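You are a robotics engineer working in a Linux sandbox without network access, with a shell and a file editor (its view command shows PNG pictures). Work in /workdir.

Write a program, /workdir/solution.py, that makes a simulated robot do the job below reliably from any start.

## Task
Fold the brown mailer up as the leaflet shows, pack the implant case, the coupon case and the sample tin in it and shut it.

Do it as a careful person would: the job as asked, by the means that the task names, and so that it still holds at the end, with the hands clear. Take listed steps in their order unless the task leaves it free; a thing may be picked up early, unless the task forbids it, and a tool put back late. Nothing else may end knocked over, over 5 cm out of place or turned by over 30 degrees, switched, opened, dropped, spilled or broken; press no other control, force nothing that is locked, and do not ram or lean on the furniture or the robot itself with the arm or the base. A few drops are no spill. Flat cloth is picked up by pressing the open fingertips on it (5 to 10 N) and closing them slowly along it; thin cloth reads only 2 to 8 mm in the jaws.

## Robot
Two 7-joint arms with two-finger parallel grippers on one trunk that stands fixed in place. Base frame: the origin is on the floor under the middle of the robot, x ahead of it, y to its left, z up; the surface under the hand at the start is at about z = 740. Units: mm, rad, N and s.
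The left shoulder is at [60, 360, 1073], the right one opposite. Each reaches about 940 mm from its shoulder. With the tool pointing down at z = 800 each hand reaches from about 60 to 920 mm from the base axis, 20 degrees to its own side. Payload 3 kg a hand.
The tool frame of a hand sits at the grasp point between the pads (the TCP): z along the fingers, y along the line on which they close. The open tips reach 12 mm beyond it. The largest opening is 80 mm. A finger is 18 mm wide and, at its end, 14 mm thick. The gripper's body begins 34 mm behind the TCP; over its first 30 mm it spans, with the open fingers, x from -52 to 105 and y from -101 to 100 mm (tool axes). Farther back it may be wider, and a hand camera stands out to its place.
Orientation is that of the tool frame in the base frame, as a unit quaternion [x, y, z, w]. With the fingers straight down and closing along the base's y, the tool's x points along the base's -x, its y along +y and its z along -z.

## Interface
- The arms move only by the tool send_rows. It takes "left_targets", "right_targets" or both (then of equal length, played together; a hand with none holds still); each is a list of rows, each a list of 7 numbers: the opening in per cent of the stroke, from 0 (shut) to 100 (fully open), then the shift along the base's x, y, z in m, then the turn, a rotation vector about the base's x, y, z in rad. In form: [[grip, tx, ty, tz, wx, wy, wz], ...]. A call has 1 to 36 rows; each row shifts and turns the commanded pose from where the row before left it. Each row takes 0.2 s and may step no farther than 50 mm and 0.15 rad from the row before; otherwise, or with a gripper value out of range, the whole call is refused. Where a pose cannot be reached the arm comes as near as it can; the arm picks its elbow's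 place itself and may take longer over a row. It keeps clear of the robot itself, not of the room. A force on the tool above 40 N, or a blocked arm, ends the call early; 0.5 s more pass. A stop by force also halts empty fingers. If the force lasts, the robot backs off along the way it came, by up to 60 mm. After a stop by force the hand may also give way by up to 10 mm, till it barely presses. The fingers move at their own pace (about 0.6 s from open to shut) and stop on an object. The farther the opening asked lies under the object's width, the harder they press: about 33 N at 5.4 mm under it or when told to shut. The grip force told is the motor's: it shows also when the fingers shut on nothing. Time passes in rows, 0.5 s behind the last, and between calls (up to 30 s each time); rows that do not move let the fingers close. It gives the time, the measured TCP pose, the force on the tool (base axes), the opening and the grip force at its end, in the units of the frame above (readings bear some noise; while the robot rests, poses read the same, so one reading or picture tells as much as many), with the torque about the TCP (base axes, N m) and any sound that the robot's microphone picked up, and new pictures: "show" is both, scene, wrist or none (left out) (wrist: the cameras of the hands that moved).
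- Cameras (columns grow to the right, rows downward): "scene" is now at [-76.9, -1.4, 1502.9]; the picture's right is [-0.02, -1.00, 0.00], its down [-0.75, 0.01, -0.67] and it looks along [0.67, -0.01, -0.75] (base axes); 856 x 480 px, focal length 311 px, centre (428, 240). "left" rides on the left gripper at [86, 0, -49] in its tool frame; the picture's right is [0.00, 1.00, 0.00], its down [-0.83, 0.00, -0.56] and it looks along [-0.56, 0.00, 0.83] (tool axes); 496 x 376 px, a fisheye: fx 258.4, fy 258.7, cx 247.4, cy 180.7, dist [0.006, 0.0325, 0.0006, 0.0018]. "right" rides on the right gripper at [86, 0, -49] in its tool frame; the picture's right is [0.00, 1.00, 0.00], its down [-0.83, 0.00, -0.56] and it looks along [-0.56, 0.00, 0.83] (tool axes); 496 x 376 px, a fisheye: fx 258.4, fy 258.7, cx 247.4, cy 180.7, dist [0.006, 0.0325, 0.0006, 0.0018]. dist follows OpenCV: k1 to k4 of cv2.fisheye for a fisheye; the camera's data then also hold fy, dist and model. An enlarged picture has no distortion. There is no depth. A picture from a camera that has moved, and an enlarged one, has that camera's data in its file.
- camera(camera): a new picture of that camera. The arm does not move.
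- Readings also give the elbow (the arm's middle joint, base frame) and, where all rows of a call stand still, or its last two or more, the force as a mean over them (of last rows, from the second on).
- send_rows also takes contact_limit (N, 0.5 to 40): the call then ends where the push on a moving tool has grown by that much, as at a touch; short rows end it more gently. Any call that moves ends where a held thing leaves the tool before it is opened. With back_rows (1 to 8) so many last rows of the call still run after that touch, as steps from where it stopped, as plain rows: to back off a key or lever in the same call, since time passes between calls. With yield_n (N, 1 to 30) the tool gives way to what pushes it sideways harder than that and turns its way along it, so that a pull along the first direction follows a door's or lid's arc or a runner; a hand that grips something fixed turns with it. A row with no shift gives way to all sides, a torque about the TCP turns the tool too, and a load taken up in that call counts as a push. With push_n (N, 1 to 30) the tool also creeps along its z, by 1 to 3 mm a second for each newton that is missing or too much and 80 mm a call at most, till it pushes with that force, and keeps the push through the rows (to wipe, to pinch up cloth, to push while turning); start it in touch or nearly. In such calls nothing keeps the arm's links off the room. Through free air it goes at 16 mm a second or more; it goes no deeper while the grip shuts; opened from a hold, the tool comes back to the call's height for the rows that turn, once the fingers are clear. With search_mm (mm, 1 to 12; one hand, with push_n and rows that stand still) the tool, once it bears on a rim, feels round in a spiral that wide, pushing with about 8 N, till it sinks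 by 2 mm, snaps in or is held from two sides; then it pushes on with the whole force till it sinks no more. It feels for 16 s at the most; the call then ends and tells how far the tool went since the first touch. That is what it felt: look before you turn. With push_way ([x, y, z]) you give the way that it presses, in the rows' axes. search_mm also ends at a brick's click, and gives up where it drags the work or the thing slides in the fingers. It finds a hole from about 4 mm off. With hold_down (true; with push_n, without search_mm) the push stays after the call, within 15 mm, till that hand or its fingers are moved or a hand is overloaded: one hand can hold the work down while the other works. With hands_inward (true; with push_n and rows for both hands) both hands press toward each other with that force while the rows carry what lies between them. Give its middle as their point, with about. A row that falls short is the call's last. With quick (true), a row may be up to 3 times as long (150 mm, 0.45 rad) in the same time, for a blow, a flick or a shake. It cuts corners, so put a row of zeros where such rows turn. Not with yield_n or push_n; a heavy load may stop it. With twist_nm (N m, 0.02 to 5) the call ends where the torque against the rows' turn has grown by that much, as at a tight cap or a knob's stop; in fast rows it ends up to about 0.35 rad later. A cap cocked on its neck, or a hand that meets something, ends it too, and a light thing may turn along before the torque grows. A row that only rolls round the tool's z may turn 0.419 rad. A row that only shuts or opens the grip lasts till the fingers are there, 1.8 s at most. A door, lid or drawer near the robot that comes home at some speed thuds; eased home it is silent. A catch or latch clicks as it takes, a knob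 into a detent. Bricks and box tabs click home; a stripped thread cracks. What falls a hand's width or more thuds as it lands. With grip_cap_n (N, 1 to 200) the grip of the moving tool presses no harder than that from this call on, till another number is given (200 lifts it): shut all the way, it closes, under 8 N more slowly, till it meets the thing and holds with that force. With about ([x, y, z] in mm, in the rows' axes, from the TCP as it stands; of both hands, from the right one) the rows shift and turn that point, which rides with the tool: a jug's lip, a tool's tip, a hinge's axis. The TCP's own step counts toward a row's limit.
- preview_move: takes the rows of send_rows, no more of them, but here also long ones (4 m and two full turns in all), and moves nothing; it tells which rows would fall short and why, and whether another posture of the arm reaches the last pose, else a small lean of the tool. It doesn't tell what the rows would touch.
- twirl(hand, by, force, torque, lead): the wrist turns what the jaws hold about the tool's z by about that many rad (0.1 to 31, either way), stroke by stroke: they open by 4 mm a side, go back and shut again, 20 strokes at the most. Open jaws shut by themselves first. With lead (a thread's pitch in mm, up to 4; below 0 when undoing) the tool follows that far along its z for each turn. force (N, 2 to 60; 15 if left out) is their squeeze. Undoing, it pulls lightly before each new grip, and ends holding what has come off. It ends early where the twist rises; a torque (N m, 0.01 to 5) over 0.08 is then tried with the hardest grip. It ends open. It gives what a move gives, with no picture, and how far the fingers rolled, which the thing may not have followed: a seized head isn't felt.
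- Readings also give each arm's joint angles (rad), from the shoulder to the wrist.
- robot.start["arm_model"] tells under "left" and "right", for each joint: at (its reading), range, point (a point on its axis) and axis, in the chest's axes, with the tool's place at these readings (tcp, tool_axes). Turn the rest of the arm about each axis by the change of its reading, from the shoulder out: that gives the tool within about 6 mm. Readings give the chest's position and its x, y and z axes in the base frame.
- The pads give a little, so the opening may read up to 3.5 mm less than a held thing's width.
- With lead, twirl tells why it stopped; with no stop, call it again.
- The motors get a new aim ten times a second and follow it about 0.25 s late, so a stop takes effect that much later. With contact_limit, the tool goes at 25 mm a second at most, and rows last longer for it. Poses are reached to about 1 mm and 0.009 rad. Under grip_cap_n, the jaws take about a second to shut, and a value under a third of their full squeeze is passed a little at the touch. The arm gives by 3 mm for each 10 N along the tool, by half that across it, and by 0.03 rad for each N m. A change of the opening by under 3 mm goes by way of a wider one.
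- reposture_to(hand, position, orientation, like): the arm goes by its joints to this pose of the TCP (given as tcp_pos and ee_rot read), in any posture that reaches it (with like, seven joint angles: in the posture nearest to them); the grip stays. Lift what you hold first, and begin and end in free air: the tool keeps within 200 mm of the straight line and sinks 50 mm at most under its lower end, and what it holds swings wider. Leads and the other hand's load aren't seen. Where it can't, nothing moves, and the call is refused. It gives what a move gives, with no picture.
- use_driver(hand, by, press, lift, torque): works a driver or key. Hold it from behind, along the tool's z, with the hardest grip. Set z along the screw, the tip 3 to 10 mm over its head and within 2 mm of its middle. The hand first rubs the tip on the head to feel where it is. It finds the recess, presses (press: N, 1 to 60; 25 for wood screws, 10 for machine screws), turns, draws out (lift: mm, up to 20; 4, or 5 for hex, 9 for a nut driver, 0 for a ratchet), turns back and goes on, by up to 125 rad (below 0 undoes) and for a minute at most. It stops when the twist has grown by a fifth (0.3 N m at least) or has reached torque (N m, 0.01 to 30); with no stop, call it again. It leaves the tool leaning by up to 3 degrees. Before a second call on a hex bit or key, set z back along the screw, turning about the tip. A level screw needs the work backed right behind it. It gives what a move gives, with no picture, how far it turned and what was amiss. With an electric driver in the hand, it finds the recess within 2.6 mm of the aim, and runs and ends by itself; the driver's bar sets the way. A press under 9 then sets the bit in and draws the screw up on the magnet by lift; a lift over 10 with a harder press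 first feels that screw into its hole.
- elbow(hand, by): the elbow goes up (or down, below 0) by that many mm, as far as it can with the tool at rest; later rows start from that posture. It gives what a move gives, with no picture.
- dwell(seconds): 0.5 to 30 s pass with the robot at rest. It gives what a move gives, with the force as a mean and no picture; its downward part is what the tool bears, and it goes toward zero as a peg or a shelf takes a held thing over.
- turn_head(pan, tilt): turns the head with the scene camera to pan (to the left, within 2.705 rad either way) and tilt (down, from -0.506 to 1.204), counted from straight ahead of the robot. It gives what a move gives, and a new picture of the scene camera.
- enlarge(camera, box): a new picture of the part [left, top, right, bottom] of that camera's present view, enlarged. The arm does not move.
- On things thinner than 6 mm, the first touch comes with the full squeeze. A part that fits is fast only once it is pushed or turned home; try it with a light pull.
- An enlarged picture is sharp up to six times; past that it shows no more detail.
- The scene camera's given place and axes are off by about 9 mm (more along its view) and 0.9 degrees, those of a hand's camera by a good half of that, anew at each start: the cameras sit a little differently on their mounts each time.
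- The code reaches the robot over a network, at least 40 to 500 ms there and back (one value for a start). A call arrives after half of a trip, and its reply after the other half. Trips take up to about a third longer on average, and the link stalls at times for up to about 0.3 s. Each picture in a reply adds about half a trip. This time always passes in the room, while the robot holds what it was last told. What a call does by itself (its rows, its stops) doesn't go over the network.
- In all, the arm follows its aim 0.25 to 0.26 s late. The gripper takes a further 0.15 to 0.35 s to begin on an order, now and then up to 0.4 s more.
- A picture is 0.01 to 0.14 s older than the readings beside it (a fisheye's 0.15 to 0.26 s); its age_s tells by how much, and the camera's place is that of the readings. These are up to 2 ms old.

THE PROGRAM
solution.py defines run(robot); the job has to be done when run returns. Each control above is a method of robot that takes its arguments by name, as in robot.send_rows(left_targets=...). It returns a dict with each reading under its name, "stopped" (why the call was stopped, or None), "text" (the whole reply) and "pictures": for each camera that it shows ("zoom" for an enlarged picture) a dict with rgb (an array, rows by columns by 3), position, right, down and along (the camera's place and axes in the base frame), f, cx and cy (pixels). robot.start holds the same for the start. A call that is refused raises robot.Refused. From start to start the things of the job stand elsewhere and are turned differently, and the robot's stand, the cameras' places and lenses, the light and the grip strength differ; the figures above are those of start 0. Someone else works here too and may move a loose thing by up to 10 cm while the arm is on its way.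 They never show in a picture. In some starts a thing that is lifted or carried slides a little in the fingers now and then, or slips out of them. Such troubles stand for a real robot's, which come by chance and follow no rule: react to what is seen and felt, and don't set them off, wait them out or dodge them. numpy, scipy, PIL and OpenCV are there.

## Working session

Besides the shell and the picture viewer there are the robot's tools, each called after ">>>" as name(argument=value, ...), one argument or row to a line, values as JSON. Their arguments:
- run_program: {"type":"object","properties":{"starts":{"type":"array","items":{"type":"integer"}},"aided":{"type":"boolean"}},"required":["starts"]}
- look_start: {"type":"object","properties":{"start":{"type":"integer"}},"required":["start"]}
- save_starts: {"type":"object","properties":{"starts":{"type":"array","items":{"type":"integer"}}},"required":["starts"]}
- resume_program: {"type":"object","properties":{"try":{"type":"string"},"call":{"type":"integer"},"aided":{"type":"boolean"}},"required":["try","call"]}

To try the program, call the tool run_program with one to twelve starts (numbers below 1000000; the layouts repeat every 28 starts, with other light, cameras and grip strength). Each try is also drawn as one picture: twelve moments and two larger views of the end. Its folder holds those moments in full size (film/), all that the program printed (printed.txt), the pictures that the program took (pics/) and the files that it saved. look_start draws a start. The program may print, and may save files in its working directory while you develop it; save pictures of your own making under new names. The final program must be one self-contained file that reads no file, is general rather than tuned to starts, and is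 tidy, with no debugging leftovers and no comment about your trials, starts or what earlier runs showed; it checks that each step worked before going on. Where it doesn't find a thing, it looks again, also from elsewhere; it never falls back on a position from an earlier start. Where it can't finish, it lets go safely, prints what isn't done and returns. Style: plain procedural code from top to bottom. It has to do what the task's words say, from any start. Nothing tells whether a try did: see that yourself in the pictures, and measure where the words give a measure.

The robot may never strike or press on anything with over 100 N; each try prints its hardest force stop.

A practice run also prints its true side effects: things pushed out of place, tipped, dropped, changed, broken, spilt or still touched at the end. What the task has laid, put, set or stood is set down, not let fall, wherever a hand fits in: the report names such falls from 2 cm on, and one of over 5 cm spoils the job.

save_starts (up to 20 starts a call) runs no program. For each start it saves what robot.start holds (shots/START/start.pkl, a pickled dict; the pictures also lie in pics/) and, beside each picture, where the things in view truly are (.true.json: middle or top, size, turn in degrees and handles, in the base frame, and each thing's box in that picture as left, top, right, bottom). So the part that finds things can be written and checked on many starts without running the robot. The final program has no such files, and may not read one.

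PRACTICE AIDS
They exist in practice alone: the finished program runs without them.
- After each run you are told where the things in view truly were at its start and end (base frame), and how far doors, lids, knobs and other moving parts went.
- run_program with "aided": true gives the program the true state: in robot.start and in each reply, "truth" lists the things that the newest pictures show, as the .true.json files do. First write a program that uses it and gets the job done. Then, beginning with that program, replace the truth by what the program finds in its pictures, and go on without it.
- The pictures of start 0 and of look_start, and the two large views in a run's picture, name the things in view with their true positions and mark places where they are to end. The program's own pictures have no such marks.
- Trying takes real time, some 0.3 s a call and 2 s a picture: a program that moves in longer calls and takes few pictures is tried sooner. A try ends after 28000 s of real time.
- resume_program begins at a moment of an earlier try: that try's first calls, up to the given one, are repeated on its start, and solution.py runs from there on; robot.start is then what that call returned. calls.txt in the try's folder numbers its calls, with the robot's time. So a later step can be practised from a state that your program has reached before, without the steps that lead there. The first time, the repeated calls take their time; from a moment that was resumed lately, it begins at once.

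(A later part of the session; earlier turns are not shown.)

```bash
cd /workdir; ls; cat mk; wc -l src/*.py
```

```text
dev
ed.py
last.sh
lg
mk
mk.py
mk.sh
mont.py
pics
rect.py
runs
shots
show.py
sm
solution.py
src
start0
vp.py
#!/bin/sh
cd /workdir; A="$*" python3 - < mk.py
  488 src/a_base.py
  282 src/b_vision.py
  288 src/c_items.py
  598 src/d_steps.py
   63 src/e_run.py
   87 src/hook.py
   19 src/t1.py
 1825 total
```

```bash
cd /workdir; cat src/a_base.py
```

```text
"""Fold the brown mailer, pack the two cases and the tin in it, and shut it.

Lengths are in mm and angles in degrees. The box frame stands on the table under the middle of
the mailer's base: u to the right, v toward the lid, z up. A fold angle is 0 where the card is flat.
A pose of a hand is (position, rotation, opening in mm or None, longest step per row).
"""
import re

import cv2
import numpy as np
from scipy.optimize import least_squares
from scipy.spatial.transform import Rotation as Rot

TABLE = 740.0           # height of the table top
TIP = 12.3              # from the TCP to the fingertips
TRAVEL = 240.0          # height over the table at which a hand changes its posture
LOWEST = 28.0           # height of the fingertips when the gripper's body is just over the mailer's walls
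SIDE = {'left': -1, 'right': 1}
OTHER = {'left': 'right', 'right': 'left'}
DOWN = Rot.from_quat([0, 1, 0, 0])
ITEMS = {'implant case': (82, 54, 18), 'coupon case': (66, 44, 17), 'sample tin': (52, 52, 18)}

S = {}                  # the robot, its last readings and what has been measured of the room
BOX = {}                # the mailer: x, y, yaw and the fold angle of each panel


class Trouble(Exception):
    """A step did not come out as it should."""


def require(condition, complaint):
    if not condition:
        raise Trouble(complaint)


def vec(*values):
    return np.array(values, float)


def cos(angle):
    return np.cos(np.radians(angle))


def sin(angle):
    return np.sin(np.radians(angle))


def spin(axis, angle):
    return Rot.from_euler(axis, angle, degrees=True)


def rodrigues(axis, radians):
    x, y, z = axis
    cross = np.array([[0, -z, y], [z, 0, -x], [-y, x, 0]])
    return np.eye(3) + np.sin(radians) * cross + (1 - np.cos(radians)) * cross @ cross


# ---------------------------------------------------------------- the mailer's shape

def rectangle(u0, u1, v0, v1):
    return [(u0, v0), (u1, v0), (u1, v1), (u0, v1)]


def cut_panels():
    """Each panel of the flat blank: its parent, a point and the axis of its crease, its outline."""
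    tuck = [(76.7, 220), (76.7, 262), (74, 272), (67, 279.3), (57, 282)]
    ear = [(90, 54), (137.4, 54), (137.4, 103), (113, 117), (90, 118)]
    wing = [(82, 122), (100, 125), (116, 133), (131, 146), (142.3, 163), (142.3, 192), (82, 212.5)]
    inner = [(169.3, -48.3), (236, -45.5), (236, 45.5), (169.3, 48.3)]
    panels = {'base': (None, None, None, rectangle(-93.5, 93.5, -51.5, 51.5)),
              'front': ('base', (0, -51.5), (-1, 0), rectangle(-90, 90, -120.5, -51.5)),
              'back': ('base', (0, 51.5), (1, 0), rectangle(-90, 90, 51.5, 120.5)),
              'lid': ('back', (0, 120.5), (1, 0), rectangle(-82, 82, 120.5, 220)),
              'tuck': ('lid', (0, 220), (1, 0), tuck + [(-u, v) for u, v in tuck[::-1]])}
    for side, s in SIDE.items():
        for name, parent, crease, outline in (
                ('front ear', 'front', 90, [(u, -v) for u, v in ear]),
                ('back ear', 'back', 90, ear),
                ('wing', 'lid', 82, wing),
                ('wall', 'base', 93.5, rectangle(93.5, 162.5, -52.5, 52.5)),
                ('strip', side + ' wall', 162.5, rectangle(162.5, 169.3, -50, 50)),
                ('inner wall', side + ' strip', 169.3, inner)):
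            panels[f'{side} {name}'] = parent, (s * crease, 0), (0, -s), [(s * u, v) for u, v in outline]
    return panels


PANELS = cut_panels()
FOLDS = list(PANELS)[1:]


def frames(angles):
    """For each panel, the rotation and shift that take it from the flat blank to its folded place."""
    out = {'base': (np.eye(3), np.zeros(3))}
    for name in FOLDS:
        parent, point, axis, _ = PANELS[name]
        fold, point = rodrigues((*axis, 0), np.radians(angles.get(name, 0))), vec(*point, 1.5)
        rotation, shift = out[parent]
        out[name] = rotation @ fold, shift + rotation @ (point - fold @ point)
    return out


def on_panel(name, u, v, angles, depth=1.5):
    """Where a point of the flat blank lies in the box frame; depth 0 is the card's outer face."""
    rotation, shift = frames(angles)[name]
    return rotation @ vec(u, v, depth) + shift


def heading():
    return spin('z', BOX['yaw'])


def world(u, v, z):
    return vec(BOX['x'], BOX['y'], TABLE) + heading().apply([u, v, z])


def in_box(point):
    return heading().inv().apply(point - world(0, 0, 0))


# ---------------------------------------------------------------- the arms' postures

def read_arm_models(start):
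    chest, origin = np.array(start['chest axes']).T, vec(*start['chest position'])
    S['arm'] = {}
    for hand in SIDE:
        model = start['arm_model'][hand]
        axes = np.array(model['axis']) @ chest.T
        S['arm'][hand] = {'at': vec(*model['at']), 'range': np.array(model['range']),
                          'points': np.array(model['point']) @ chest.T + origin,
                          'axes': axes / np.linalg.norm(axes, axis=1)[:, None],
                          'tcp': chest @ model['tcp'] + origin,
                          'tool': chest @ np.array(model['tool_axes']).T}


def forward(hand, joints):
    """The joints' points and axes and the tool's place and axes at these joint angles."""
    arm = S['arm'][hand]
    rotation, shift, points, axes = np.eye(3), np.zeros(3), [], []
    for point, axis, change in zip(arm['points'], arm['axes'], joints - arm['at']):
        points.append(rotation @ point + shift)
        axes.append(rotation @ axis)
        turn = rodrigues(axis, change)
        rotation, shift = rotation @ turn, shift + rotation @ (point - turn @ point)
    return np.array(points), np.array(axes), rotation @ arm['tcp'] + shift, rotation @ arm['tool']


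def inverse(hand, position, rotation, joints, swivel=None):
    """Joint angles for a pose, or None: with the elbow swung outward by swivel, else the nearest ones."""
    low, high = S['arm'][hand]['range'].T
    for _ in range(40):
        points, axes, tcp, tool_axes = forward(hand, joints)
        error = np.r_[(position - tcp) / 300, Rot.from_matrix(rotation.as_matrix() @ tool_axes.T).as_rotvec()]
        jacobian = np.vstack([np.cross(axes, tcp - points).T / 300, axes.T])
        if swivel is not None:
            line = (points[4] - points[0]) / np.linalg.norm(points[4] - points[0])
            level = np.cross([0, 0, 1], line) / np.hypot(*line[:2])
            elbow = points[3] - points[0]
            out, up = -SIDE[hand] * level, np.cross(line, level)
            a, b = elbow @ out, elbow @ up
            swing = np.cross(axes[:3], elbow) @ (b * out - a * up) / (a * a + b * b)
            error = np.r_[error, np.radians(swivel) - np.arctan2(a, b)]
            jacobian = np.vstack([jacobian, np.r_[swing, 0, 0, 0, 0]])
        if np.abs(error).max() < 2e-3:
            return joints
        change = jacobian.T @ np.linalg.solve(jacobian @ jacobian.T + 1e-3 * np.eye(len(error)), error)
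        joints = np.clip(joints + change / max(1, 4 * np.abs(change).max()), low, high)
    return None


def arm_links(hand, joints):
    """The arm from the shoulder to the gripper as rods (end, end, radius); the third is the wrist's side plate."""
    points, axes, tcp, tool_axes = forward(hand, joints)
    back, inward, halfway = -tool_axes[:, 2], SIDE[hand] * axes[5], (points[3] + points[4]) / 2
    return [(points[1], points[3], 65), (points[3], points[4], 58), (halfway + 35 * inward, points[4] + 80 * inward, 52),
            (points[4], tcp + 207 * back, 56), (tcp + 250 * back, tcp + 135 * back, 50)]


def room_between(hand, joints):
    """How far an arm in this posture stays from the other arm."""
    mine, others = (np.array([[*point, radius] for a, b, radius in links for point in np.linspace(a, b, 8)])
                    for links in (arm_links(hand, joints), arm_links(OTHER[hand], vec(*reading(OTHER[hand], 'joint angles')))))
    return (np.linalg.norm(mine[:, None, :3] - others[:, :3], axis=2) - mine[:, 3:] - others[:, 3]).min()


def strain(hand, joints):
    """How near a posture is to the joints' ends, to a straight wrist and to the other arm."""
    if joints is None:
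        return 2
    low, high = S['arm'][hand]['range'].T
    cramp = np.maximum(0, 0.6 - np.minimum(joints - low, high - joints))
    return 4 * cramp @ cramp + 2 * max(0, 0.3 - joints[5]) + max(0, 60 - room_between(hand, joints)) / 40


def postures(hand, position, rotation, later):
    """Postures that reach a pose; first those with the least strain there and in the poses that come later."""
    found = []
    for swivel in range(-20, 60, 10):
        for tilt, roll in ((0.3, -2.4), (0.3, -0.8), (0.3, 0.8), (-0.4, -2), (-0.4, 0.4)):
            q = inverse(hand, position, rotation, vec(0.2, tilt, 0.7 * tilt, 2.0, 0, 1.0, roll), swivel)
            if q is None or any(np.abs(q - known).max() < 0.1 for _, known in found):
                continue
            chain = [q]
            for p in later:
                chain.append(None if chain[-1] is None else inverse(hand, *p[:2], chain[-1]))
            cost = ((swivel - 25) / 60) ** 2 + 0.05 * (q[0] ** 2 + q[2] ** 2 + q[4] ** 2)
            found.append((cost + max(strain(hand, joints) for joints in chain), q))
    return [q for _, q in sorted(found, key=lambda entry: entry[0])]


# ---------------------------------------------------------------- moving the hands

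def call(control, **arguments):
    reply = getattr(S['robot'], control)(**arguments)
    if 'left_tcp_pos' in reply:
        S['reply'] = reply
        S['clicks'] += 'click' in reply['text']
    return reply


def reading(hand, name):
    return S['reply'][f'{hand}_{name}']


def measured(hand):
    return vec(*reading(hand, 'tcp_pos')), Rot.from_quat(reading(hand, 'ee_rot'))


def force(hand):
    return heading().inv().apply(reading(hand, 'contact_force'))


def width(hand):
    return reading(hand, 'grip_width')


def tip_height(hand):
    position, rotation = measured(hand)
    return position[2] + rotation.apply([0, 0, TIP])[2] - TABLE


def take_aim_from_readings(hand):
    """The commanded pose is the measured one less what the arm gives under its load."""
    position, rotation = measured(hand)
    load, axis = vec(*reading(hand, 'contact_force')), rotation.apply([0, 0, 1])
    if np.linalg.norm(load) >= 2:
        position = position - 0.15 * (load + axis * (load @ axis))
    S['aim'][hand] = position, rotation


def pose(position, rotation, opening=None):
    return position, rotation, opening, 45


def here(hand, opening=None):
    return pose(*S['aim'][hand], opening)


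def paced(step, *poses):
    return [(*p[:3], step) for p in poses]


def opened(p, opening):
    return p[0], p[1], opening, p[3]


def shifted(p, u=0, v=0, z=0):
    return (p[0] + heading().apply([u, v, z]), *p[1:])


def drawn_back(p, distance):
    return (p[0] - p[1].apply([0, 0, distance]), *p[1:])


def swung(p, point, axis, angle):
    """The pose turned about an axis through a point, both in the box frame."""
    turn, centre = Rot.from_rotvec(np.radians(angle) * heading().apply(axis)), world(*point)
    return (centre + turn.apply(p[0] - centre), turn * p[1], *p[2:])


def tool(camera=-90, lean_u=0, lean_v=0):
    """Fingers down, the hand camera toward an azimuth of the box frame, the wrist leaning along u and v."""
    return heading() * spin('x', -lean_v) * spin('y', lean_u) * spin('z', camera - 180) * DOWN


def side_tool(hand, lean_out=0, lean_v=0):
    """Fingers down and closing along v, the camera on the hand's own side."""
    return tool(0 if hand == 'right' else 180, SIDE[hand] * lean_out, lean_v)


def tips_at(point, rotation, opening=None):
    """The pose that puts the middle between the fingertips at a point of the box frame."""
    return pose(world(*point) - rotation.apply([0, 0, TIP]), rotation, opening)


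def pad_at(point, rotation, toward, depth, opening=80):
    """The pose in which the finger on the side `toward` touches a point, depth from its tip."""
    side = np.sign(rotation.apply([0, 1, 0]) @ heading().apply([*toward, 0]))
    return pose(world(*point) - rotation.apply([0, side * opening / 2, TIP - depth]), rotation, opening)


def clearance(p):
    """How high over the table the gripper's body stays in a pose."""
    corners = [(x, y, -34) for x in (-25, 25) for y in (-101, 101)] + [(105, -21, -35), (105, 21, -35)]
    return (p[0] + p[1].apply(corners))[:, 2].min() - TABLE


def cut_into_rows(hand, poses):
    """Poses that lie one row apart. After a mishap a hand goes slowly wherever it could meet the mailer."""
    rows, (position, rotation) = [], S['aim'][hand]
    for goal, goal_rotation, opening, step in poses:
        if S['failures'] and goal[2] < TABLE + TRAVEL - 20:
            step = min(step, 8)
        turn = (goal_rotation * rotation.inv()).as_rotvec()
        count = int(max(np.linalg.norm(goal - position) / step, np.linalg.norm(turn) / 0.14) * 0.999) + 1
        for share in np.arange(1, count + 1) / count:
            rows.append((position + (goal - position) * share, Rot.from_rotvec(turn * share) * rotation, opening, step))
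        position, rotation = goal, goal_rotation
    return rows


def send(paths, count, options):
    """Send the first rows of each hand's path in one call."""
    targets = {}
    for hand, path in paths.items():
        rows = targets[hand + '_targets'] = []
        for position, rotation, opening, _ in (path + path[-1:] * count)[:count]:
            if opening is not None:
                S['opening'][hand] = float(np.clip(opening, 0, 80))
            last, last_rotation = S['aim'][hand]
            rows.append([S['opening'][hand] / 0.8, *((position - last) / 1000).tolist(),
                         *(rotation * last_rotation.inv()).as_rotvec().tolist()])
            S['aim'][hand] = position, rotation
    reply = call('send_rows', **targets, **options)
    for hand in paths:
        astray = np.linalg.norm(measured(hand)[0] - S['aim'][hand][0]) > 12
        if reply['stopped'] or 'push_n' in options or 'out of reach' in reply['text'] or astray:
            take_aim_from_readings(hand)
    return reply


def play(paths, **options):
    """Take one hand or both through their poses. Returns the last reply.

    The move goes on after a jolt to a hand that only holds, and after card has sprung out of the fingers.
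    """
    hitches = 0
    while True:
        paths = {hand: cut_into_rows(hand, poses) for hand, poses in paths.items()}
        total = max(map(len, paths.values()))
        done = min(36, total)
        reply = send(paths, done, options)
        stop = reply['stopped'] or ''
        jolted = [hand for hand in SIDE if hand not in paths and S['holds'][hand] and f'({hand} hand)' in stop]
        if hitches < 2 and (jolted or 'left the tool' in stop and not S['carrying']):
            for hand in jolted:
                take_aim_from_readings(hand)
                if S['press'][hand]:
                    hold_down(hand, S['press'][hand])
            row = re.search(r'in row (\d+)', stop)
            hitches, done = hitches + 1, int(row.group(1)) - 1 if row else done
        elif stop and 'contact_limit' in options:
            return reply
        elif stop:
            S['holds'] = {hand: hold and 'slack' for hand, hold in S['holds'].items()}
            raise Trouble(f'a move was stopped ({stop})')
        elif 'out of reach' in reply['text']:
            short = re.findall(r'row (\d+): [^;]*; short by ([\d.]+) mm and ([\d.]+) rad', reply['text'])
            require(short and all(float(mm) < 7 and float(rad) < 0.06 for _, mm, rad in short), 'a pose was out of reach')
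            done = min(int(row) for row, _, _ in short)
        if done >= total:
            return reply
        paths = {hand: path[min(done, len(path) - 1):] for hand, path in paths.items()}


def move(hand, poses, **options):
    return play({hand: poses}, **options)


def grip(hand, opening, rows=4):
    return move(hand, [here(hand, opening)] * rows)


def lifted(hand, height):
    """The path straight up to a height of the TCP over the table."""
    return paced(30, shifted(here(hand), z=max(0, TABLE + height - S['aim'][hand][0][2])))


def try_move(hand, poses):
    try:
        move(hand, poses)
    except Trouble:
        return False
    return True


def rise(hand):
    """Go up to the height for travelling. A cramped arm raises its elbow, and then slants ahead and to its own side."""
    for slant in (0, 0, 50, 70):
        (x, y, z), rotation = S['aim'][hand]
        if z > TABLE + TRAVEL - 15:
            return
        heights = min(z + slant / 2, TABLE + TRAVEL), TABLE + TRAVEL
        if not try_move(hand, paced(30, *(pose(vec(x + slant, y - SIDE[hand] * slant, h), rotation) for h in heights))):
            raise_elbow(hand, 100)


def raise_elbow(hand, by):
    try:
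        call('elbow', hand=hand, by=by)
    except S['robot'].Refused:
        pass
    take_aim_from_readings(hand)


def travel(hand, goal, aside=0, later=()):
    """Rise, go to a place over a pose in a posture that also suits the later poses, and return the path down.

    The place lies by aside toward the hand's own side, and farther if the other arm is in the way.
    """
    if S['holds'][hand]:
        let_go(hand)
    rise(hand)
    x, y, z = goal[0]
    for offset in (aside, aside + 70):
        position, rotation = vec(x, y - SIDE[hand] * offset, max(z, TABLE + TRAVEL)), goal[1]
        for like in [{'like': q.tolist()} for q in postures(hand, position, rotation, [goal, *later])[:3]] + [{}]:
            try:
                call('reposture_to', hand=hand, position=position.tolist(), orientation=rotation.as_quat().tolist(), **like)
            except S['robot'].Refused:
                continue
            if np.linalg.norm(measured(hand)[0] - position) < 8:
                S['aim'][hand] = position, rotation
                return [here(hand, goal[2])] * 2 + paced(35, goal)
            take_aim_from_readings(hand)
    raise Trouble(f'the {hand} hand found no way to its place')


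def push_down(hand, newtons, **options):
    for _ in range(4):
        move(hand, [here(hand)] * 5, push_n=newtons, push_way=[0, 0, -1], **options)
        if force(hand)[2] > 0.6 * newtons:
            return
    raise Trouble(f'the {hand} hand found nothing to press on')


def hold_down(hand, newtons, touching=False):
    if not touching:
        push_down(hand, 3)
    push_down(hand, newtons, hold_down=True)
    S['press'][hand] = newtons


def ease(hand, newtons=1):
    S['press'][hand] = 0
    move(hand, [here(hand)] * 4, push_n=newtons, push_way=[0, 0, -1])


def let_go(hand):
    """End a press or a pinch without dragging what the fingers touch."""
    S['holds'][hand], S['press'][hand] = None, 0
    if force(hand)[2] > 4:
        ease(hand)
    if width(hand) > 1.5 and reading(hand, 'finger_force') > 5:
        grip(hand, width(hand) + 25)
    if tip_height(hand) < 110:
        try_move(hand, [shifted(here(hand), z=z) for z in (1.5, 4.5, 12.5)])


def rest(hand):
    """Put a hand where it hides nothing on the table."""
    place = vec(430, -SIDE[hand] * 400, TABLE + TRAVEL + 20)
    if np.linalg.norm(measured(hand)[0] - place) > 8:
        let_go(hand)
        travel(hand, pose(place, DOWN))


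def rest_both(keep=()):
    """Take the free hand away first and then the one that holds, unless its hold is one to keep."""
    first, second = sorted(SIDE, key=lambda name: S['holds'][name] is not None)
    try:
        rest(first)
    except Trouble:
        rest(second)
        rest(first)
    if S['holds'][second] not in keep:
        rest(second)
```

```bash
cd /workdir; cat src/b_vision.py
```

```text
# ---------------------------------------------------------------- the cameras

def take(camera, reply):
    picture = dict(reply['pictures'][camera], camera='scene' if camera == 'zoom' else camera)
    return dict(picture, hidden=hidden(picture))


def mounted(picture, fix=None):
    """The camera's true place and axes; fix is its mount's shift (mm) and turn (mrad) in its own axes."""
    fix = S['mount'][picture['camera']] if fix is None else fix
    axes = np.array([picture['right'], picture['down'], picture['along']]).T
    return picture['position'] + axes @ fix[:3], axes @ Rot.from_rotvec(fix[3:] / 1000).as_matrix()


def project(picture, points, fix=None):
    origin, axes = mounted(picture, fix)
    x, y, z = np.moveaxis((points - origin) @ axes, -1, 0)
    scale = 1 / np.maximum(z, 1)
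    if picture.get('model') == 'fisheye':
        radius = np.hypot(x, y) + 1e-9
        angle = np.minimum(np.arctan2(radius, z), 1.5)
        scale = angle * np.polyval([*picture['dist'][::-1], 1], angle ** 2) / radius
    return np.stack([picture['cx'] + picture['f'] * x * scale,
                     picture['cy'] + picture.get('fy', picture['f']) * y * scale], -1)


def sample(image, pixels):
    return cv2.remap(image, pixels.astype(np.float32), None, cv2.INTER_LINEAR)


def close_up(points, margin):
    """An enlarged picture of the scene camera that takes in these points."""
    scene = S['scene']
    size = vec(*scene['rgb'].shape[1::-1])
    pixels = project(scene, np.array(points))
    span = np.ptp(pixels, axis=0) + 2 * margin * scene['f'] / 900
    span = size * min(0.99, max(span / size))
    corner = np.clip((pixels.min(0) + pixels.max(0) - span) / 2, 0, size - span)
    return take('zoom', call('enlarge', camera='scene', box=[int(n) for n in (*corner, *(corner + span))]))


def hand_view(hand, path=()):
    return take(hand, move(hand, list(path) + [(list(path) or [here(hand)])[-1]], show='wrist'))


def tints(picture):
    """How much redder and how much greener than blue each pixel is, against the table's grey."""
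    colour = np.log(cv2.GaussianBlur(picture['rgb'].astype(np.float32), (0, 0), 0.7) + 4)
    red, green = colour[..., 0] - colour[..., 2], colour[..., 1] - colour[..., 2]
    pale = colour[..., 1] > np.median(colour[..., 1]) - 0.2
    counts, edges = np.histogram(red[pale], 38, (-0.4, 0.36))
    grey = pale & (np.abs(red - edges[np.convolve(counts, [1, 2, 1], 'same').argmax()] - 0.01) < 0.05)
    return red - np.median(red[grey]), green - np.median(green[grey])


def brownness(picture):
    """Above 0 where the picture shows card."""
    red, green = tints(picture)
    return np.minimum(red - 0.27, 3 * green - 0.6 * red)


def fill_hull(image, pixels):
    hull = cv2.convexHull(np.round(np.clip(pixels, -9000, 9000) * 8).astype(np.int32))
    cv2.fillConvexPoly(image, hull, 1, shift=3)


def block(xs, ys, zs):
    return np.array([(x, y, z) for x in xs for y in ys for z in zs], float)


def hidden(picture):
    """The pixels that the robot's arms and hands may cover."""
    mask = np.zeros(picture['rgb'].shape[:2], np.uint8)
    ball = block(*[(-1, 0, 1)] * 3)
    ball /= np.maximum(1, np.linalg.norm(ball, axis=1))[:, None]
    for hand in SIDE:
        position, rotation = measured(hand)
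        jaw = width(hand) / 2
        parts = [block((-12, 12), (s * (jaw - 3), s * (jaw + 22)), (15,)) for s in (-1, 1)]
        parts = [np.vstack([part, part * (1.2, 1, 0) + (0, np.sign(part[-1, 1]) * 4, -36)]) for part in parts]
        if picture['camera'] != hand:
            parts += [block((-27, 34), (-106, 106), (-110, -31)), block((-58, 0), (-32, 32), (-112, -50)),
                      block((20, 116), (-28, 28), (-112, -26))]
        parts = [position + rotation.apply(part) for part in parts]
        if picture['camera'] == 'scene':
            (elbow, wrist, thickness), *links = arm_links(hand, vec(*reading(hand, 'joint angles')))[1:]
            for a, b, radius in [(elbow + 0.3 * (wrist - elbow), wrist, thickness), *links]:
                parts.append(np.vstack([a + (radius + 10) * ball, b + (radius + 10) * ball]))
        for part in parts:
            fill_hull(mask, project(picture, part))
    return mask > 0


def ground(centre, half, height, pitch=1.0):
    """A level grid of points; rows run along x and columns along y."""
    xs, ys = (np.arange(c - h, c + h, pitch) for c, h in zip(centre, np.broadcast_to(half, 2)))
    return np.stack(np.broadcast_arrays(xs[:, None], ys, TABLE + height), -1)


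# ---------------------------------------------------------------- measuring the mailer

def rim_points():
    """Points along each panel's outline, on both faces, and the next point of each."""
    points, following, start = {}, [], 0
    for name, (_, _, _, outline) in PANELS.items():
        corners = np.array(outline, float)
        loop = np.vstack([np.linspace(a, b, int(np.linalg.norm(b - a) / 5) + 1, endpoint=False)
                          for a, b in zip(corners, np.roll(corners, -1, 0))])
        points[name] = np.vstack([np.c_[loop, np.full(len(loop), depth)] for depth in (0, 3)])
        for _ in range(2):
            following += list(start + np.roll(np.arange(len(loop)), -1))
            start += len(loop)
    return points, np.array(following)


RIMS, FOLLOWING = rim_points()
RIM_ENDS = np.cumsum([len(RIMS[name]) for name in PANELS])[:-1]


def card_points(box):
    """Points on the card's edges. A mailer that is tipped rests on its back crease and on what lies lowest behind it."""
    points = np.vstack([RIMS[name] @ rotation.T + shift for name, (rotation, shift) in frames(box).items()])
    if box.get('tipped'):
        points -= (0, 51.5, 0)
        _, v, z = points[points[:, 1] > 25].T
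        points = points @ rodrigues((1, 0, 0), np.arctan2(z, v).min()) + (0, 51.5, 0)
    return points @ rodrigues((0, 0, 1), np.radians(box['yaw'])).T + (box['x'], box['y'], TABLE)


def card_pixels(picture, box):
    """The keys 0 to 5 of box, where present, add to the camera's mount."""
    fix = S['mount'][picture['camera']] + [box.get(k, 0) for k in range(6)]
    return project(picture, card_points(box), fix)


def silhouette(pixels, shape, scale=1.0):
    mask = np.zeros((int(shape[0] * scale), int(shape[1] * scale)), np.uint8)
    for panel in np.split((pixels + 0.5) * scale - 0.5, RIM_ENDS):
        fill_hull(mask, panel)
    return mask


def match_outline(picture, brown, covered, box, reach):
    """Pair points of the model's outline with the nearest border of the card across it."""
    pixels = card_pixels(picture, box)
    along = pixels[FOLLOWING] - pixels
    middle = pixels + along / 2
    normal = along[:, ::-1] * (1, -1) / (np.linalg.norm(along, axis=1)[:, None] + 1e-9)
    model = silhouette(pixels, brown.shape, 3)
    across = sample(model, 3 * (middle[:, None] + normal[:, None] * vec(-2.5, -0.8, 0.8, 2.5)[:, None]) + 1)
    outward = (across[:, 1] > 0) & ~across[:, 2:].any(1)
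    inward = (across[:, 2] > 0) & ~across[:, :2].any(1)
    normal[inward] *= -1
    framed = np.all((middle > 6) & (middle < vec(*brown.shape[::-1]) - 7), axis=1)
    index = np.flatnonzero((outward | inward) & framed & (sample(covered, middle[:, None])[:, 0] == 0))
    require(len(index) > 20, 'the mailer is hidden')
    offsets = np.arange(-reach, reach + 3.01, 0.5)
    rays = middle[index, None] + normal[index, None] * offsets[:, None]
    profile = sample(brown, rays)
    outside = np.lib.stride_tricks.sliding_window_view(profile[:, 1:] <= 0, 6, axis=1).all(2)
    border = (profile[:, :-6] > 0) & outside & (sample(covered, rays[:, :-6]) == 0)
    nearest = np.where(border, np.abs(offsets[:-6]), 999).argmin(1)
    rows = np.flatnonzero(border.any(1))
    inner, outer = profile[rows, nearest[rows]], profile[rows, nearest[rows] + 1]
    found = middle[index[rows]] + normal[index[rows]] * (offsets[nearest[rows]] + 0.5 * inner / (inner - outer))[:, None]
    return index[rows], found, normal[index[rows]], len(index)


def misfit(picture, box, matches):
    index, found, normal, _ = matches
    pixels = card_pixels(picture, box)
    return np.sum(((pixels[index] + pixels[FOLLOWING[index]]) / 2 - found) * normal, axis=1)


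def fit_roughly(picture, brown, covered, box, spread):
    """Vary one value at a time until the model covers the card in the picture."""
    card, unseen = (cv2.resize(np.float32(m), None, fx=0.25, fy=0.25, interpolation=cv2.INTER_AREA)
                    for m in (brown > 0, covered))
    best = dict(box)

    def cost(guess):
        wrong = np.abs(silhouette(card_pixels(picture, guess), brown.shape, 0.25) - card) * (1 - unseen)
        return wrong.sum() + 4 * sum(((guess[k] - box[k]) / spread[k]) ** 2 for k in spread)

    lowest = cost(best)
    for stride in (1.5, 0.8, 0.4, 0.2):
        for key in spread:
            for change in (stride * spread[key], -stride * spread[key]):
                while (trial := cost({**best, key: best[key] + change})) < lowest:
                    best[key], lowest = best[key] + change, trial
    return best


def fit_card(picture, box, spread):
    """Fit the values named in spread. Returns them, the share of the outline that fits, and the matches."""
    brown, covered = brownness(picture), picture['hidden'].astype(np.uint8)
    keys, sigma = list(spread), vec(*spread.values())
    start = vec(*(box[k] for k in keys))
    box = fit_roughly(picture, brown, covered, box, spread)
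    for reach in (14, 10, 7, 5, 4, 3, 3):
        matches = match_outline(picture, brown, covered, box, reach)
        error = misfit(picture, box, matches)
        slopes = np.stack([(misfit(picture, {**box, k: box[k] + 0.1}, matches) - error) * 10 for k in keys], 1)
        weight = 0.2 / (1 + (4 * error / reach) ** 2)
        drift = vec(*(box[k] for k in keys)) - start
        change = np.linalg.solve(slopes.T * weight @ slopes + np.diag(sigma ** -2),
                                 -slopes.T @ (weight * error) - drift / sigma ** 2)
        box.update(zip(keys, start + drift + change))
    return box, np.sum(np.abs(misfit(picture, box, matches)) < 1.5) / matches[3], matches


def look(expected=None):
    """Measure the mailer anew; expected gives a guess for the folds that have just been worked."""
    BOX.update(expected or {})
    folds = {k: 12 if k in (expected or {}) else 3 for k in FOLDS if BOX[k] or k in (expected or {})}
    for margin, doubt, stances in ((35, 1, (False,)), (130, 2.5, (False, True))):
        picture = close_up(card_points(BOX), margin)
        spread = {'x': 6 * doubt ** 2, 'y': 6 * doubt ** 2, 'yaw': 2.5 * doubt, **{k: s * doubt for k, s in folds.items()}}
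        fits = [fit_card(picture, {**BOX, 'tipped': tipped}, spread) for tipped in stances]
        box, share, _ = max(fits, key=lambda fit: fit[1] - 0.1 * fit[0]['tipped'])
        if share > 0.6:
            BOX.update({key: box[key] for key in spread})
            return
    raise Trouble('the mailer does not look as it should')


def find_blank(picture):
    """Find the flat blank anywhere on the table."""
    grid = ground((550, 0), (450, 600), 2, 4)
    card = (sample(brownness(picture), project(picture, grid)) > 0).astype(np.uint8)
    count, labels, stats, _ = cv2.connectedComponentsWithStats(card)
    require(count > 1 and stats[1:, 4].max() * 16 > 50000, 'no blank is to be seen')
    card = labels == 1 + stats[1:, 4].argmax()
    best = None
    for yaw in range(-270, 90, 4):
        box = {**dict.fromkeys(FOLDS, 0), 'x': 550, 'y': 0, 'yaw': yaw}
        model = silhouette((card_points(box) - grid[0, 0])[:, 1::-1] / 4, card.shape) > 0
        shift = np.argwhere(card).mean(0) - np.argwhere(model).mean(0)
        wrong = np.sum(np.roll(model, np.round(shift).astype(int), (0, 1)) != card)
        if best is None or wrong < best[0]:
            best = wrong, {**box, 'x': 550 + 4 * shift[0], 'y': 4 * shift[1]}
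    box, share, _ = fit_card(picture, best[1], {'x': 10, 'y': 10, 'yaw': 3})
    require(share > 0.3, 'the blank is not clearly seen')
    BOX.update(box)


def calibrate():
    """Find how the cameras sit on their mounts from several views of the flat blank."""
    loose = dict(enumerate((6, 6, 12, 10, 10, 10)))
    views = []

    def add(picture):
        _, share, matches = fit_card(picture, {**BOX, **dict.fromkeys(loose, 0)},
                                     {'x': 12, 'y': 12, 'yaw': 2, **loose})
        require(share > 0.6, 'a view of the blank is unclear')
        views.append((picture, matches))

    for hand, azimuths in (('left', (100, 240)), ('right', (-100,))):
        for azimuth in vec(*azimuths) - 15 * S['failures']:
            place = world(0, 40, 250) + 110 * vec(cos(azimuth), sin(azimuth), 0)
            place[0] = min(place[0], 600)
            travel(hand, pose(place, spin('z', azimuth - 180) * DOWN))
            add(hand_view(hand))
        rest(hand)
    add(close_up(card_points(BOX), 40))
    cameras = list(S['mount'])

    def errors(values):
        mounts = dict(zip(cameras, values[3:].reshape(3, 6)))
        out = [values[3:] / vec(4, 4, 8, 9, 9, 9, *[3, 3, 3.5, 6, 6, 6] * 2)]
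        for picture, matches in views:
            change = mounts[picture['camera']] - S['mount'][picture['camera']]
            out.append(misfit(picture, {**dict(zip(('x', 'y', 'yaw'), values)), **dict(enumerate(change))}, matches))
        return np.concatenate(out)

    fit = least_squares(errors, np.r_[BOX['x'], BOX['y'], BOX['yaw'], np.zeros(18)], loss='soft_l1')
    require(np.median(np.abs(fit.fun)) < 0.8, 'the views do not agree')
    S['mount'] = dict(zip(cameras, fit.x[3:].reshape(3, 6)))
    BOX.update(zip(('x', 'y', 'yaw'), fit.x))
    return [picture for picture, _ in views]
```

```bash
cd /workdir; cat src/c_items.py
```

```text
# ---------------------------------------------------------------- measuring the table and the things to pack

def find_edge(pictures):
    """The x of the table's near edge, from hand cameras that look down from over the table."""
    found = []
    for picture in pictures:
        origin, _ = mounted(picture)
        grid = ground(((origin[0] + 170) / 2, BOX['y']), ((origin[0] - 170) / 2, 260), 0)
        pixels = project(picture, grid)
        light = sample(picture['rgb'].astype(np.float32).mean(2), pixels)
        card = sample(np.float32((brownness(picture) > 0) | picture['hidden']), pixels) > 0
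        spoilt = cv2.dilate(np.uint8(card | (light == 0)), np.ones((15, 15), np.uint8)) > 0
        light = cv2.GaussianBlur(light / np.percentile(light[~spoilt], 90), (0, 0), 1.5)
        ahead = np.roll(light, -5, axis=0)
        step = np.where(spoilt | (ahead < 0.8), 0, cv2.Sobel(light, cv2.CV_32F, 0, 1) / 8)
        found += list(grid[step.argmax(0), 0, 0][step.max(0) > 0.025])
    require(len(found) > 80, "the table's edge is not seen")
    found = np.array(found)
    crowd = (np.abs(found[:, None] - found) < 3).sum(1)
    return found[np.abs(found - found[crowd.argmax()]) < 3].mean()


def item_colour(picture, name, strength):
    """The pixels that have the colour of a case, or of the red band on the tin's label."""
    red, green = tints(picture)
    if name == 'implant case':
        return (red < -0.35 * strength) & (green < -0.05 * strength)
    if name == 'coupon case':
        return (green - red > 0.28 * strength) & (green > -0.03)
    return (red > 0.12 * strength) & (red - green > 0.7 * red)


def fit_case(points, name, origin, level):
    """Fit a case to the points of its colour, laid out at the height of its top."""
    length, breadth, height = ITEMS[name]
    ways = np.c_[cos(np.arange(0, 360, 10)), sin(np.arange(0, 360, 10))]
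    reach = (points @ ways.T).max(0)
    shrink = 1 - height / (origin[2] - TABLE - level + height)
    middle, best = (points.min(0) + points.max(0)) / 2, None
    for yaw in range(180):
        top = middle + spin('z', yaw).apply(block((2 - length / 2, length / 2 - 2), (2 - breadth / 2, breadth / 2 - 2), (0,)))[:, :2]
        corners = np.vstack([top, origin[:2] + (top - origin[:2]) * shrink])
        gap = reach - 2 - (corners @ ways.T).max(0)
        shift = 2 * gap @ ways / len(ways)
        error = np.hypot(np.std(gap - ways @ shift), gap.mean() / 2)
        if best is None or error < best[0]:
            best = error, vec(*(middle + shift), yaw)
    return best


def fit_tin(points, picture, level):
    """The red band lies off the tin's middle; the print on the rest of the label shows which way."""
    middle, size, yaw = cv2.minAreaRect(points.astype(np.float32))
    if size[0] < size[1]:
        size, yaw = size[::-1], yaw + 90
    light = np.log(picture['rgb'].astype(np.float32).mean(2) + 4)
    grain = []
    for side in (-1, 1):
        patch = spin('z', yaw).apply(block(np.arange(-11, 12), side * np.arange(6, 15), (0,))) + (*middle, TABLE + level)
        patch = sample(light, project(picture, patch.reshape(23, 9, 3)))
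        grain.append(np.abs(patch[:, 4:] - 2 * patch[:, 2:-2] + patch[:, :-4]).mean())
    side = 1 if grain[1] > grain[0] else -1
    error = np.hypot(size[0] - 33, size[1] - 7) / 3
    return error, vec(*(middle + side * 8.5 * vec(-sin(yaw), cos(yaw))), yaw)


def find_item(picture, name, centre=(550, 0), half=(400, 640), floor=0):
    """Where a thing lies (x, y, yaw of its length), or None. A sheen pales its colour, so a weak one counts too."""
    level = floor + ITEMS[name][2]
    grid = ground(centre, half, level)
    for strength in (1, 0.5):
        mask = np.uint8(sample(np.float32(item_colour(picture, name, strength)), project(picture, grid)) > 0.5)
        count, labels, stats, _ = cv2.connectedComponentsWithStats(cv2.dilate(mask, np.ones((7, 7), np.uint8)))
        fits = []
        for label in range(1, count):
            if 150 < stats[label, 4] < 9000:
                points = grid[(labels == label) & (mask > 0)][:, :2]
                fits.append(fit_tin(points, picture, level) if name == 'sample tin'
                            else fit_case(points, name, mounted(picture)[0], level))
        error, place = min(fits, key=lambda fit: fit[0], default=(99, None))
        if error < 3:
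            return place
    return None


def survey():
    """Look over the working part of the table and note where the things lie. Returns those seen."""
    picture = close_up([(S['edge'], -560, TABLE), (S['edge'], 560, TABLE), (S['edge'] + 480, 0, TABLE)], 0)
    seen = {name: place for name in ITEMS if name not in S['packed'] and (place := find_item(picture, name)) is not None}
    S['items'].update(seen)
    S['survey'] = picture
    return seen


def locate(name):
    """Find a thing on the table: with the scene camera, else with each hand's camera in turn."""
    rest_both()
    if name in survey():
        return
    for hand in sorted(SIDE, key=lambda side: SIDE[side] * S['items'].get(name, (0, 0))[1]):
        for x, y in ((170, 430), (170, 200), (380, 400), (380, 150)):
            travel(hand, pose(vec(min(S['edge'] + x, 700), -SIDE[hand] * y, TABLE + 300), DOWN))
            place = find_item(hand_view(hand), name)
            if place is not None:
                S['items'][name] = place
                return
        rest(hand)
    raise Trouble(f'the {name} is not to be seen')


# ---------------------------------------------------------------- handling the things to pack

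GRIP_DEPTH = 10         # how far the fingertips reach down a thing's sides


def lean_from_shoulder(hand, name, turn):
    """How far a hand leans along and across a thing so near its shoulder that the arm would be cramped."""
    away = S['items'][name][:2] - S['arm'][hand]['points'][0][:2]
    lean = np.clip((325 - np.linalg.norm(away)) / 3.8, 0, 22)
    return spin('z', -turn).apply([*away, 0])[:2] * lean / np.linalg.norm(away)


def in_the_way(name, turn):
    """What the open fingers or the gripper's body would meet on the way down to a thing."""
    solids = {'mailer': card_points(BOX)}
    for other, (x, y, yaw) in S['items'].items():
        if other != name and other not in S['packed']:
            top = block(np.linspace(-0.5, 0.5, 9), np.linspace(-0.5, 0.5, 7), (1,)) * ITEMS[other]
            solids[other] = spin('z', yaw).apply(top) + (x, y, TABLE)
    met = []
    for other, points in solids.items():
        x, y, z = spin('z', -turn).apply(points - (*S['items'][name][:2], TABLE)).T
        fingers = (abs(x) < 13) & (abs(y) < 60) & (z > 6)
        body = ((abs(x) < 36) & (abs(y) < 108) | (abs(x + 27) < 85) & (abs(y) < 36)) & (z > 48)
        if np.any(fingers | body):
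            met.append(other)
    return met


def turn_across(hand, name):
    """The turn from DOWN in which a hand closes across a thing's breadth with the most room."""
    place, shoulder = S['items'][name], S['arm'][hand]['points'][0][:2]
    middle = np.degrees(np.arctan2(*(place[:2] - shoulder)[::-1])) + 45

    def cost(turn):
        ends = place[:2] + spin('z', turn).apply([(-116, 0, 0), (0, 105, 0), (0, -105, 0)])[:, :2]
        return (((turn - middle) / 130) ** 4 + abs(turn) / 300 + max(0, 165 - distances(ends, shoulder).min()) / 15
                + abs(lean_from_shoulder(hand, name, turn)[1]) / 8 + 8 * len(in_the_way(name, turn))
                + 5 * sum(abs(turn - bad) < 40 for bad in S['bad turns']))

    turns = np.arange(0, 360, 30) if name == 'sample tin' else place[2] + vec(0, 180)
    return min((turns - middle + 180) % 360 - 180 + middle, key=cost)


def hand_for(name):
    return 'left' if S['items'][name][1] > 0 else 'right'


def hemmed_in_by(name):
    return in_the_way(name, turn_across(hand_for(name), name))


def over_item(hand, name, height):
    """The open hand with its fingertips at a height over a thing's top. Low down it leans little across the thing."""
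    turn, limit = turn_across(hand, name), 8.5 + height / 4
    along, across = lean_from_shoulder(hand, name, turn)
    rotation = spin('z', turn) * spin('y', along) * spin('x', -np.clip(across, -limit, limit)) * DOWN
    return pose(vec(*S['items'][name][:2], TABLE + ITEMS[name][2] + height) - rotation.apply([0, 0, TIP]), rotation, 80)


def lies_under(hand, name, height, trusting):
    """Bring the open hand over a thing and tell whether its camera shows the thing where it was.

    When trusting, a picture that shows no such thing leaves the scene camera's word standing.
    """
    place, over = S['items'][name], over_item(hand, name, height)
    position, rotation = measured(hand)
    near = np.linalg.norm(position - over[0]) < 130 and (rotation * over[1].inv()).magnitude() < 0.8
    if not try_move(hand, paced(20, over) if near else travel(hand, over)):
        S['bad turns'].append(turn_across(hand, name))
        return False
    seen = find_item(hand_view(hand), name, place[:2], 170)
    if seen is None:
        if not trusting and height > 40:
            locate(name)
        return trusting
    if np.linalg.norm(seen[:2] - place[:2]) < 6 and (name == 'sample tin' or abs(sin(seen[2] - place[2])) < 0.1):
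        return True
    S['items'][name] = seen
    return False


def pick(name, needed):
    """Take a thing by its top and lift it a little. Returns the hand. The round tin gives way to a case."""
    locate(name)
    S['bad turns'] = []
    for count in range(8):
        if 'sample tin' in hemmed_in_by(name):
            set_aside('sample tin', needed)
            S['bad turns'] = []
        require('mailer' not in hemmed_in_by(name), f'the {name} lies too near the mailer')
        hand, trusting = hand_for(name), count in (3, 6)
        rest(OTHER[hand])
        if lies_under(hand, name, 43, trusting) and lies_under(hand, name, 8, trusting):
            if not move(hand, paced(5, over_item(hand, name, -GRIP_DEPTH)), contact_limit=6)['stopped']:
                grip(hand, 0)
                if is_held(hand, name):
                    S['carrying'], S['picked turn'] = hand, turn_across(hand, name)
                    carry(name, paced(8, shifted(here(hand), z=25)))
                    return hand
                grip(hand, 80)
            try_move(hand, lifted(hand, 73))
            locate(name)
        elif tip_height(hand) < 55:
            try_move(hand, lifted(hand, 73))
    raise Trouble(f'the hand did not get hold of the {name}')


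def is_held(hand, name):
    return abs(width(hand) - ITEMS[name][1] + 1) < 4


def carry(name, path):
    hand = S['carrying']
    move(hand, path)
    require(is_held(hand, name), f'the {name} is not in the fingers')


def carry_low(name, spot, turn):
    """Carry a thing just over the table to a spot, and turn it there from the way it was picked."""
    hand = S['carrying']
    position = vec(*spot[:2], S['aim'][hand][0][2])
    turns = np.linspace(S['picked turn'], turn, 4)
    carry(name, paced(20, *(pose(position, spin('z', angle) * DOWN) for angle in turns)))


def set_down(hand, goal, play_mm=25):
    """Lower what the hand holds until it bears or the goal is reached, and let go."""
    move(hand, paced(4, goal), contact_limit=4)
    S['carrying'] = None
    grip(hand, width(hand) + play_mm, 3)


def distances(points, place):
    return np.linalg.norm(np.array(points)[:, :2] - place[:2], axis=1)


def free_spot(name, needed):
    """A bare place on the table near a thing, off the ground that is needed and away from the others."""
    picture, place = S['survey'], S['items'][name]
    light = np.log(cv2.GaussianBlur(picture['rgb'].astype(np.float32), (0, 0), 1.5) + 4)
    others = [other for key, other in S['items'].items() if key != name]
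    side, radius, spots = np.sign(place[1]), np.hypot(*ITEMS[name][:2]) / 2, []
    for x, y, _ in block(np.arange(max(S['edge'] + 70, 390), 720, 20), np.arange(270, 570, 15), (0,)):
        spot, beyond = vec(x, side * y), max(0, y - 435) / 2
        patch = sample(light, project(picture, ground((x, side * (y - beyond)), (55, 55 + beyond), 0, 4)))
        roughness = max(np.abs(np.diff(patch, axis=axis)).max() for axis in (0, 1))
        room, apart = distances(needed, spot).min() - radius, distances(others, spot).min()
        if room > 16 and apart > 90 and (roughness < 0.06 or not beyond):
            spots.append((np.linalg.norm(spot - place[:2]) + 3000 * max(0, roughness - 0.06) + max(0, 320 - y)
                          + 10 * max(0, 35 - room) + 5 * max(0, 120 - apart), *spot))
    require(spots, f'there is no free place for the {name}')
    return min(spots)[1:]


def set_aside(name, needed):
    hand = pick(name, needed)
    spot, height = free_spot(name, needed), TABLE + ITEMS[name][2] - GRIP_DEPTH + TIP
    carry_low(name, spot, 0)
    carry(name, [pose(vec(*spot, height + 10), DOWN)])
    set_down(hand, pose(vec(*spot, height - 1), DOWN))
    S['items'][name] = vec(*spot, 0)
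    rest(hand)
    survey()


def make_room(needed):
    """Set aside each thing that lies on the ground marked by these points."""
    survey()
    for _ in range(6):
        names = [name for name, place in S['items'].items()
                 if distances(needed, place).min() < np.hypot(*ITEMS[name][:2]) / 2 + 12]
        if not names:
            return
        set_aside(max(names, key=lambda name: abs(S['items'][name][1])), needed)
    raise Trouble('things still lie in the way')
```

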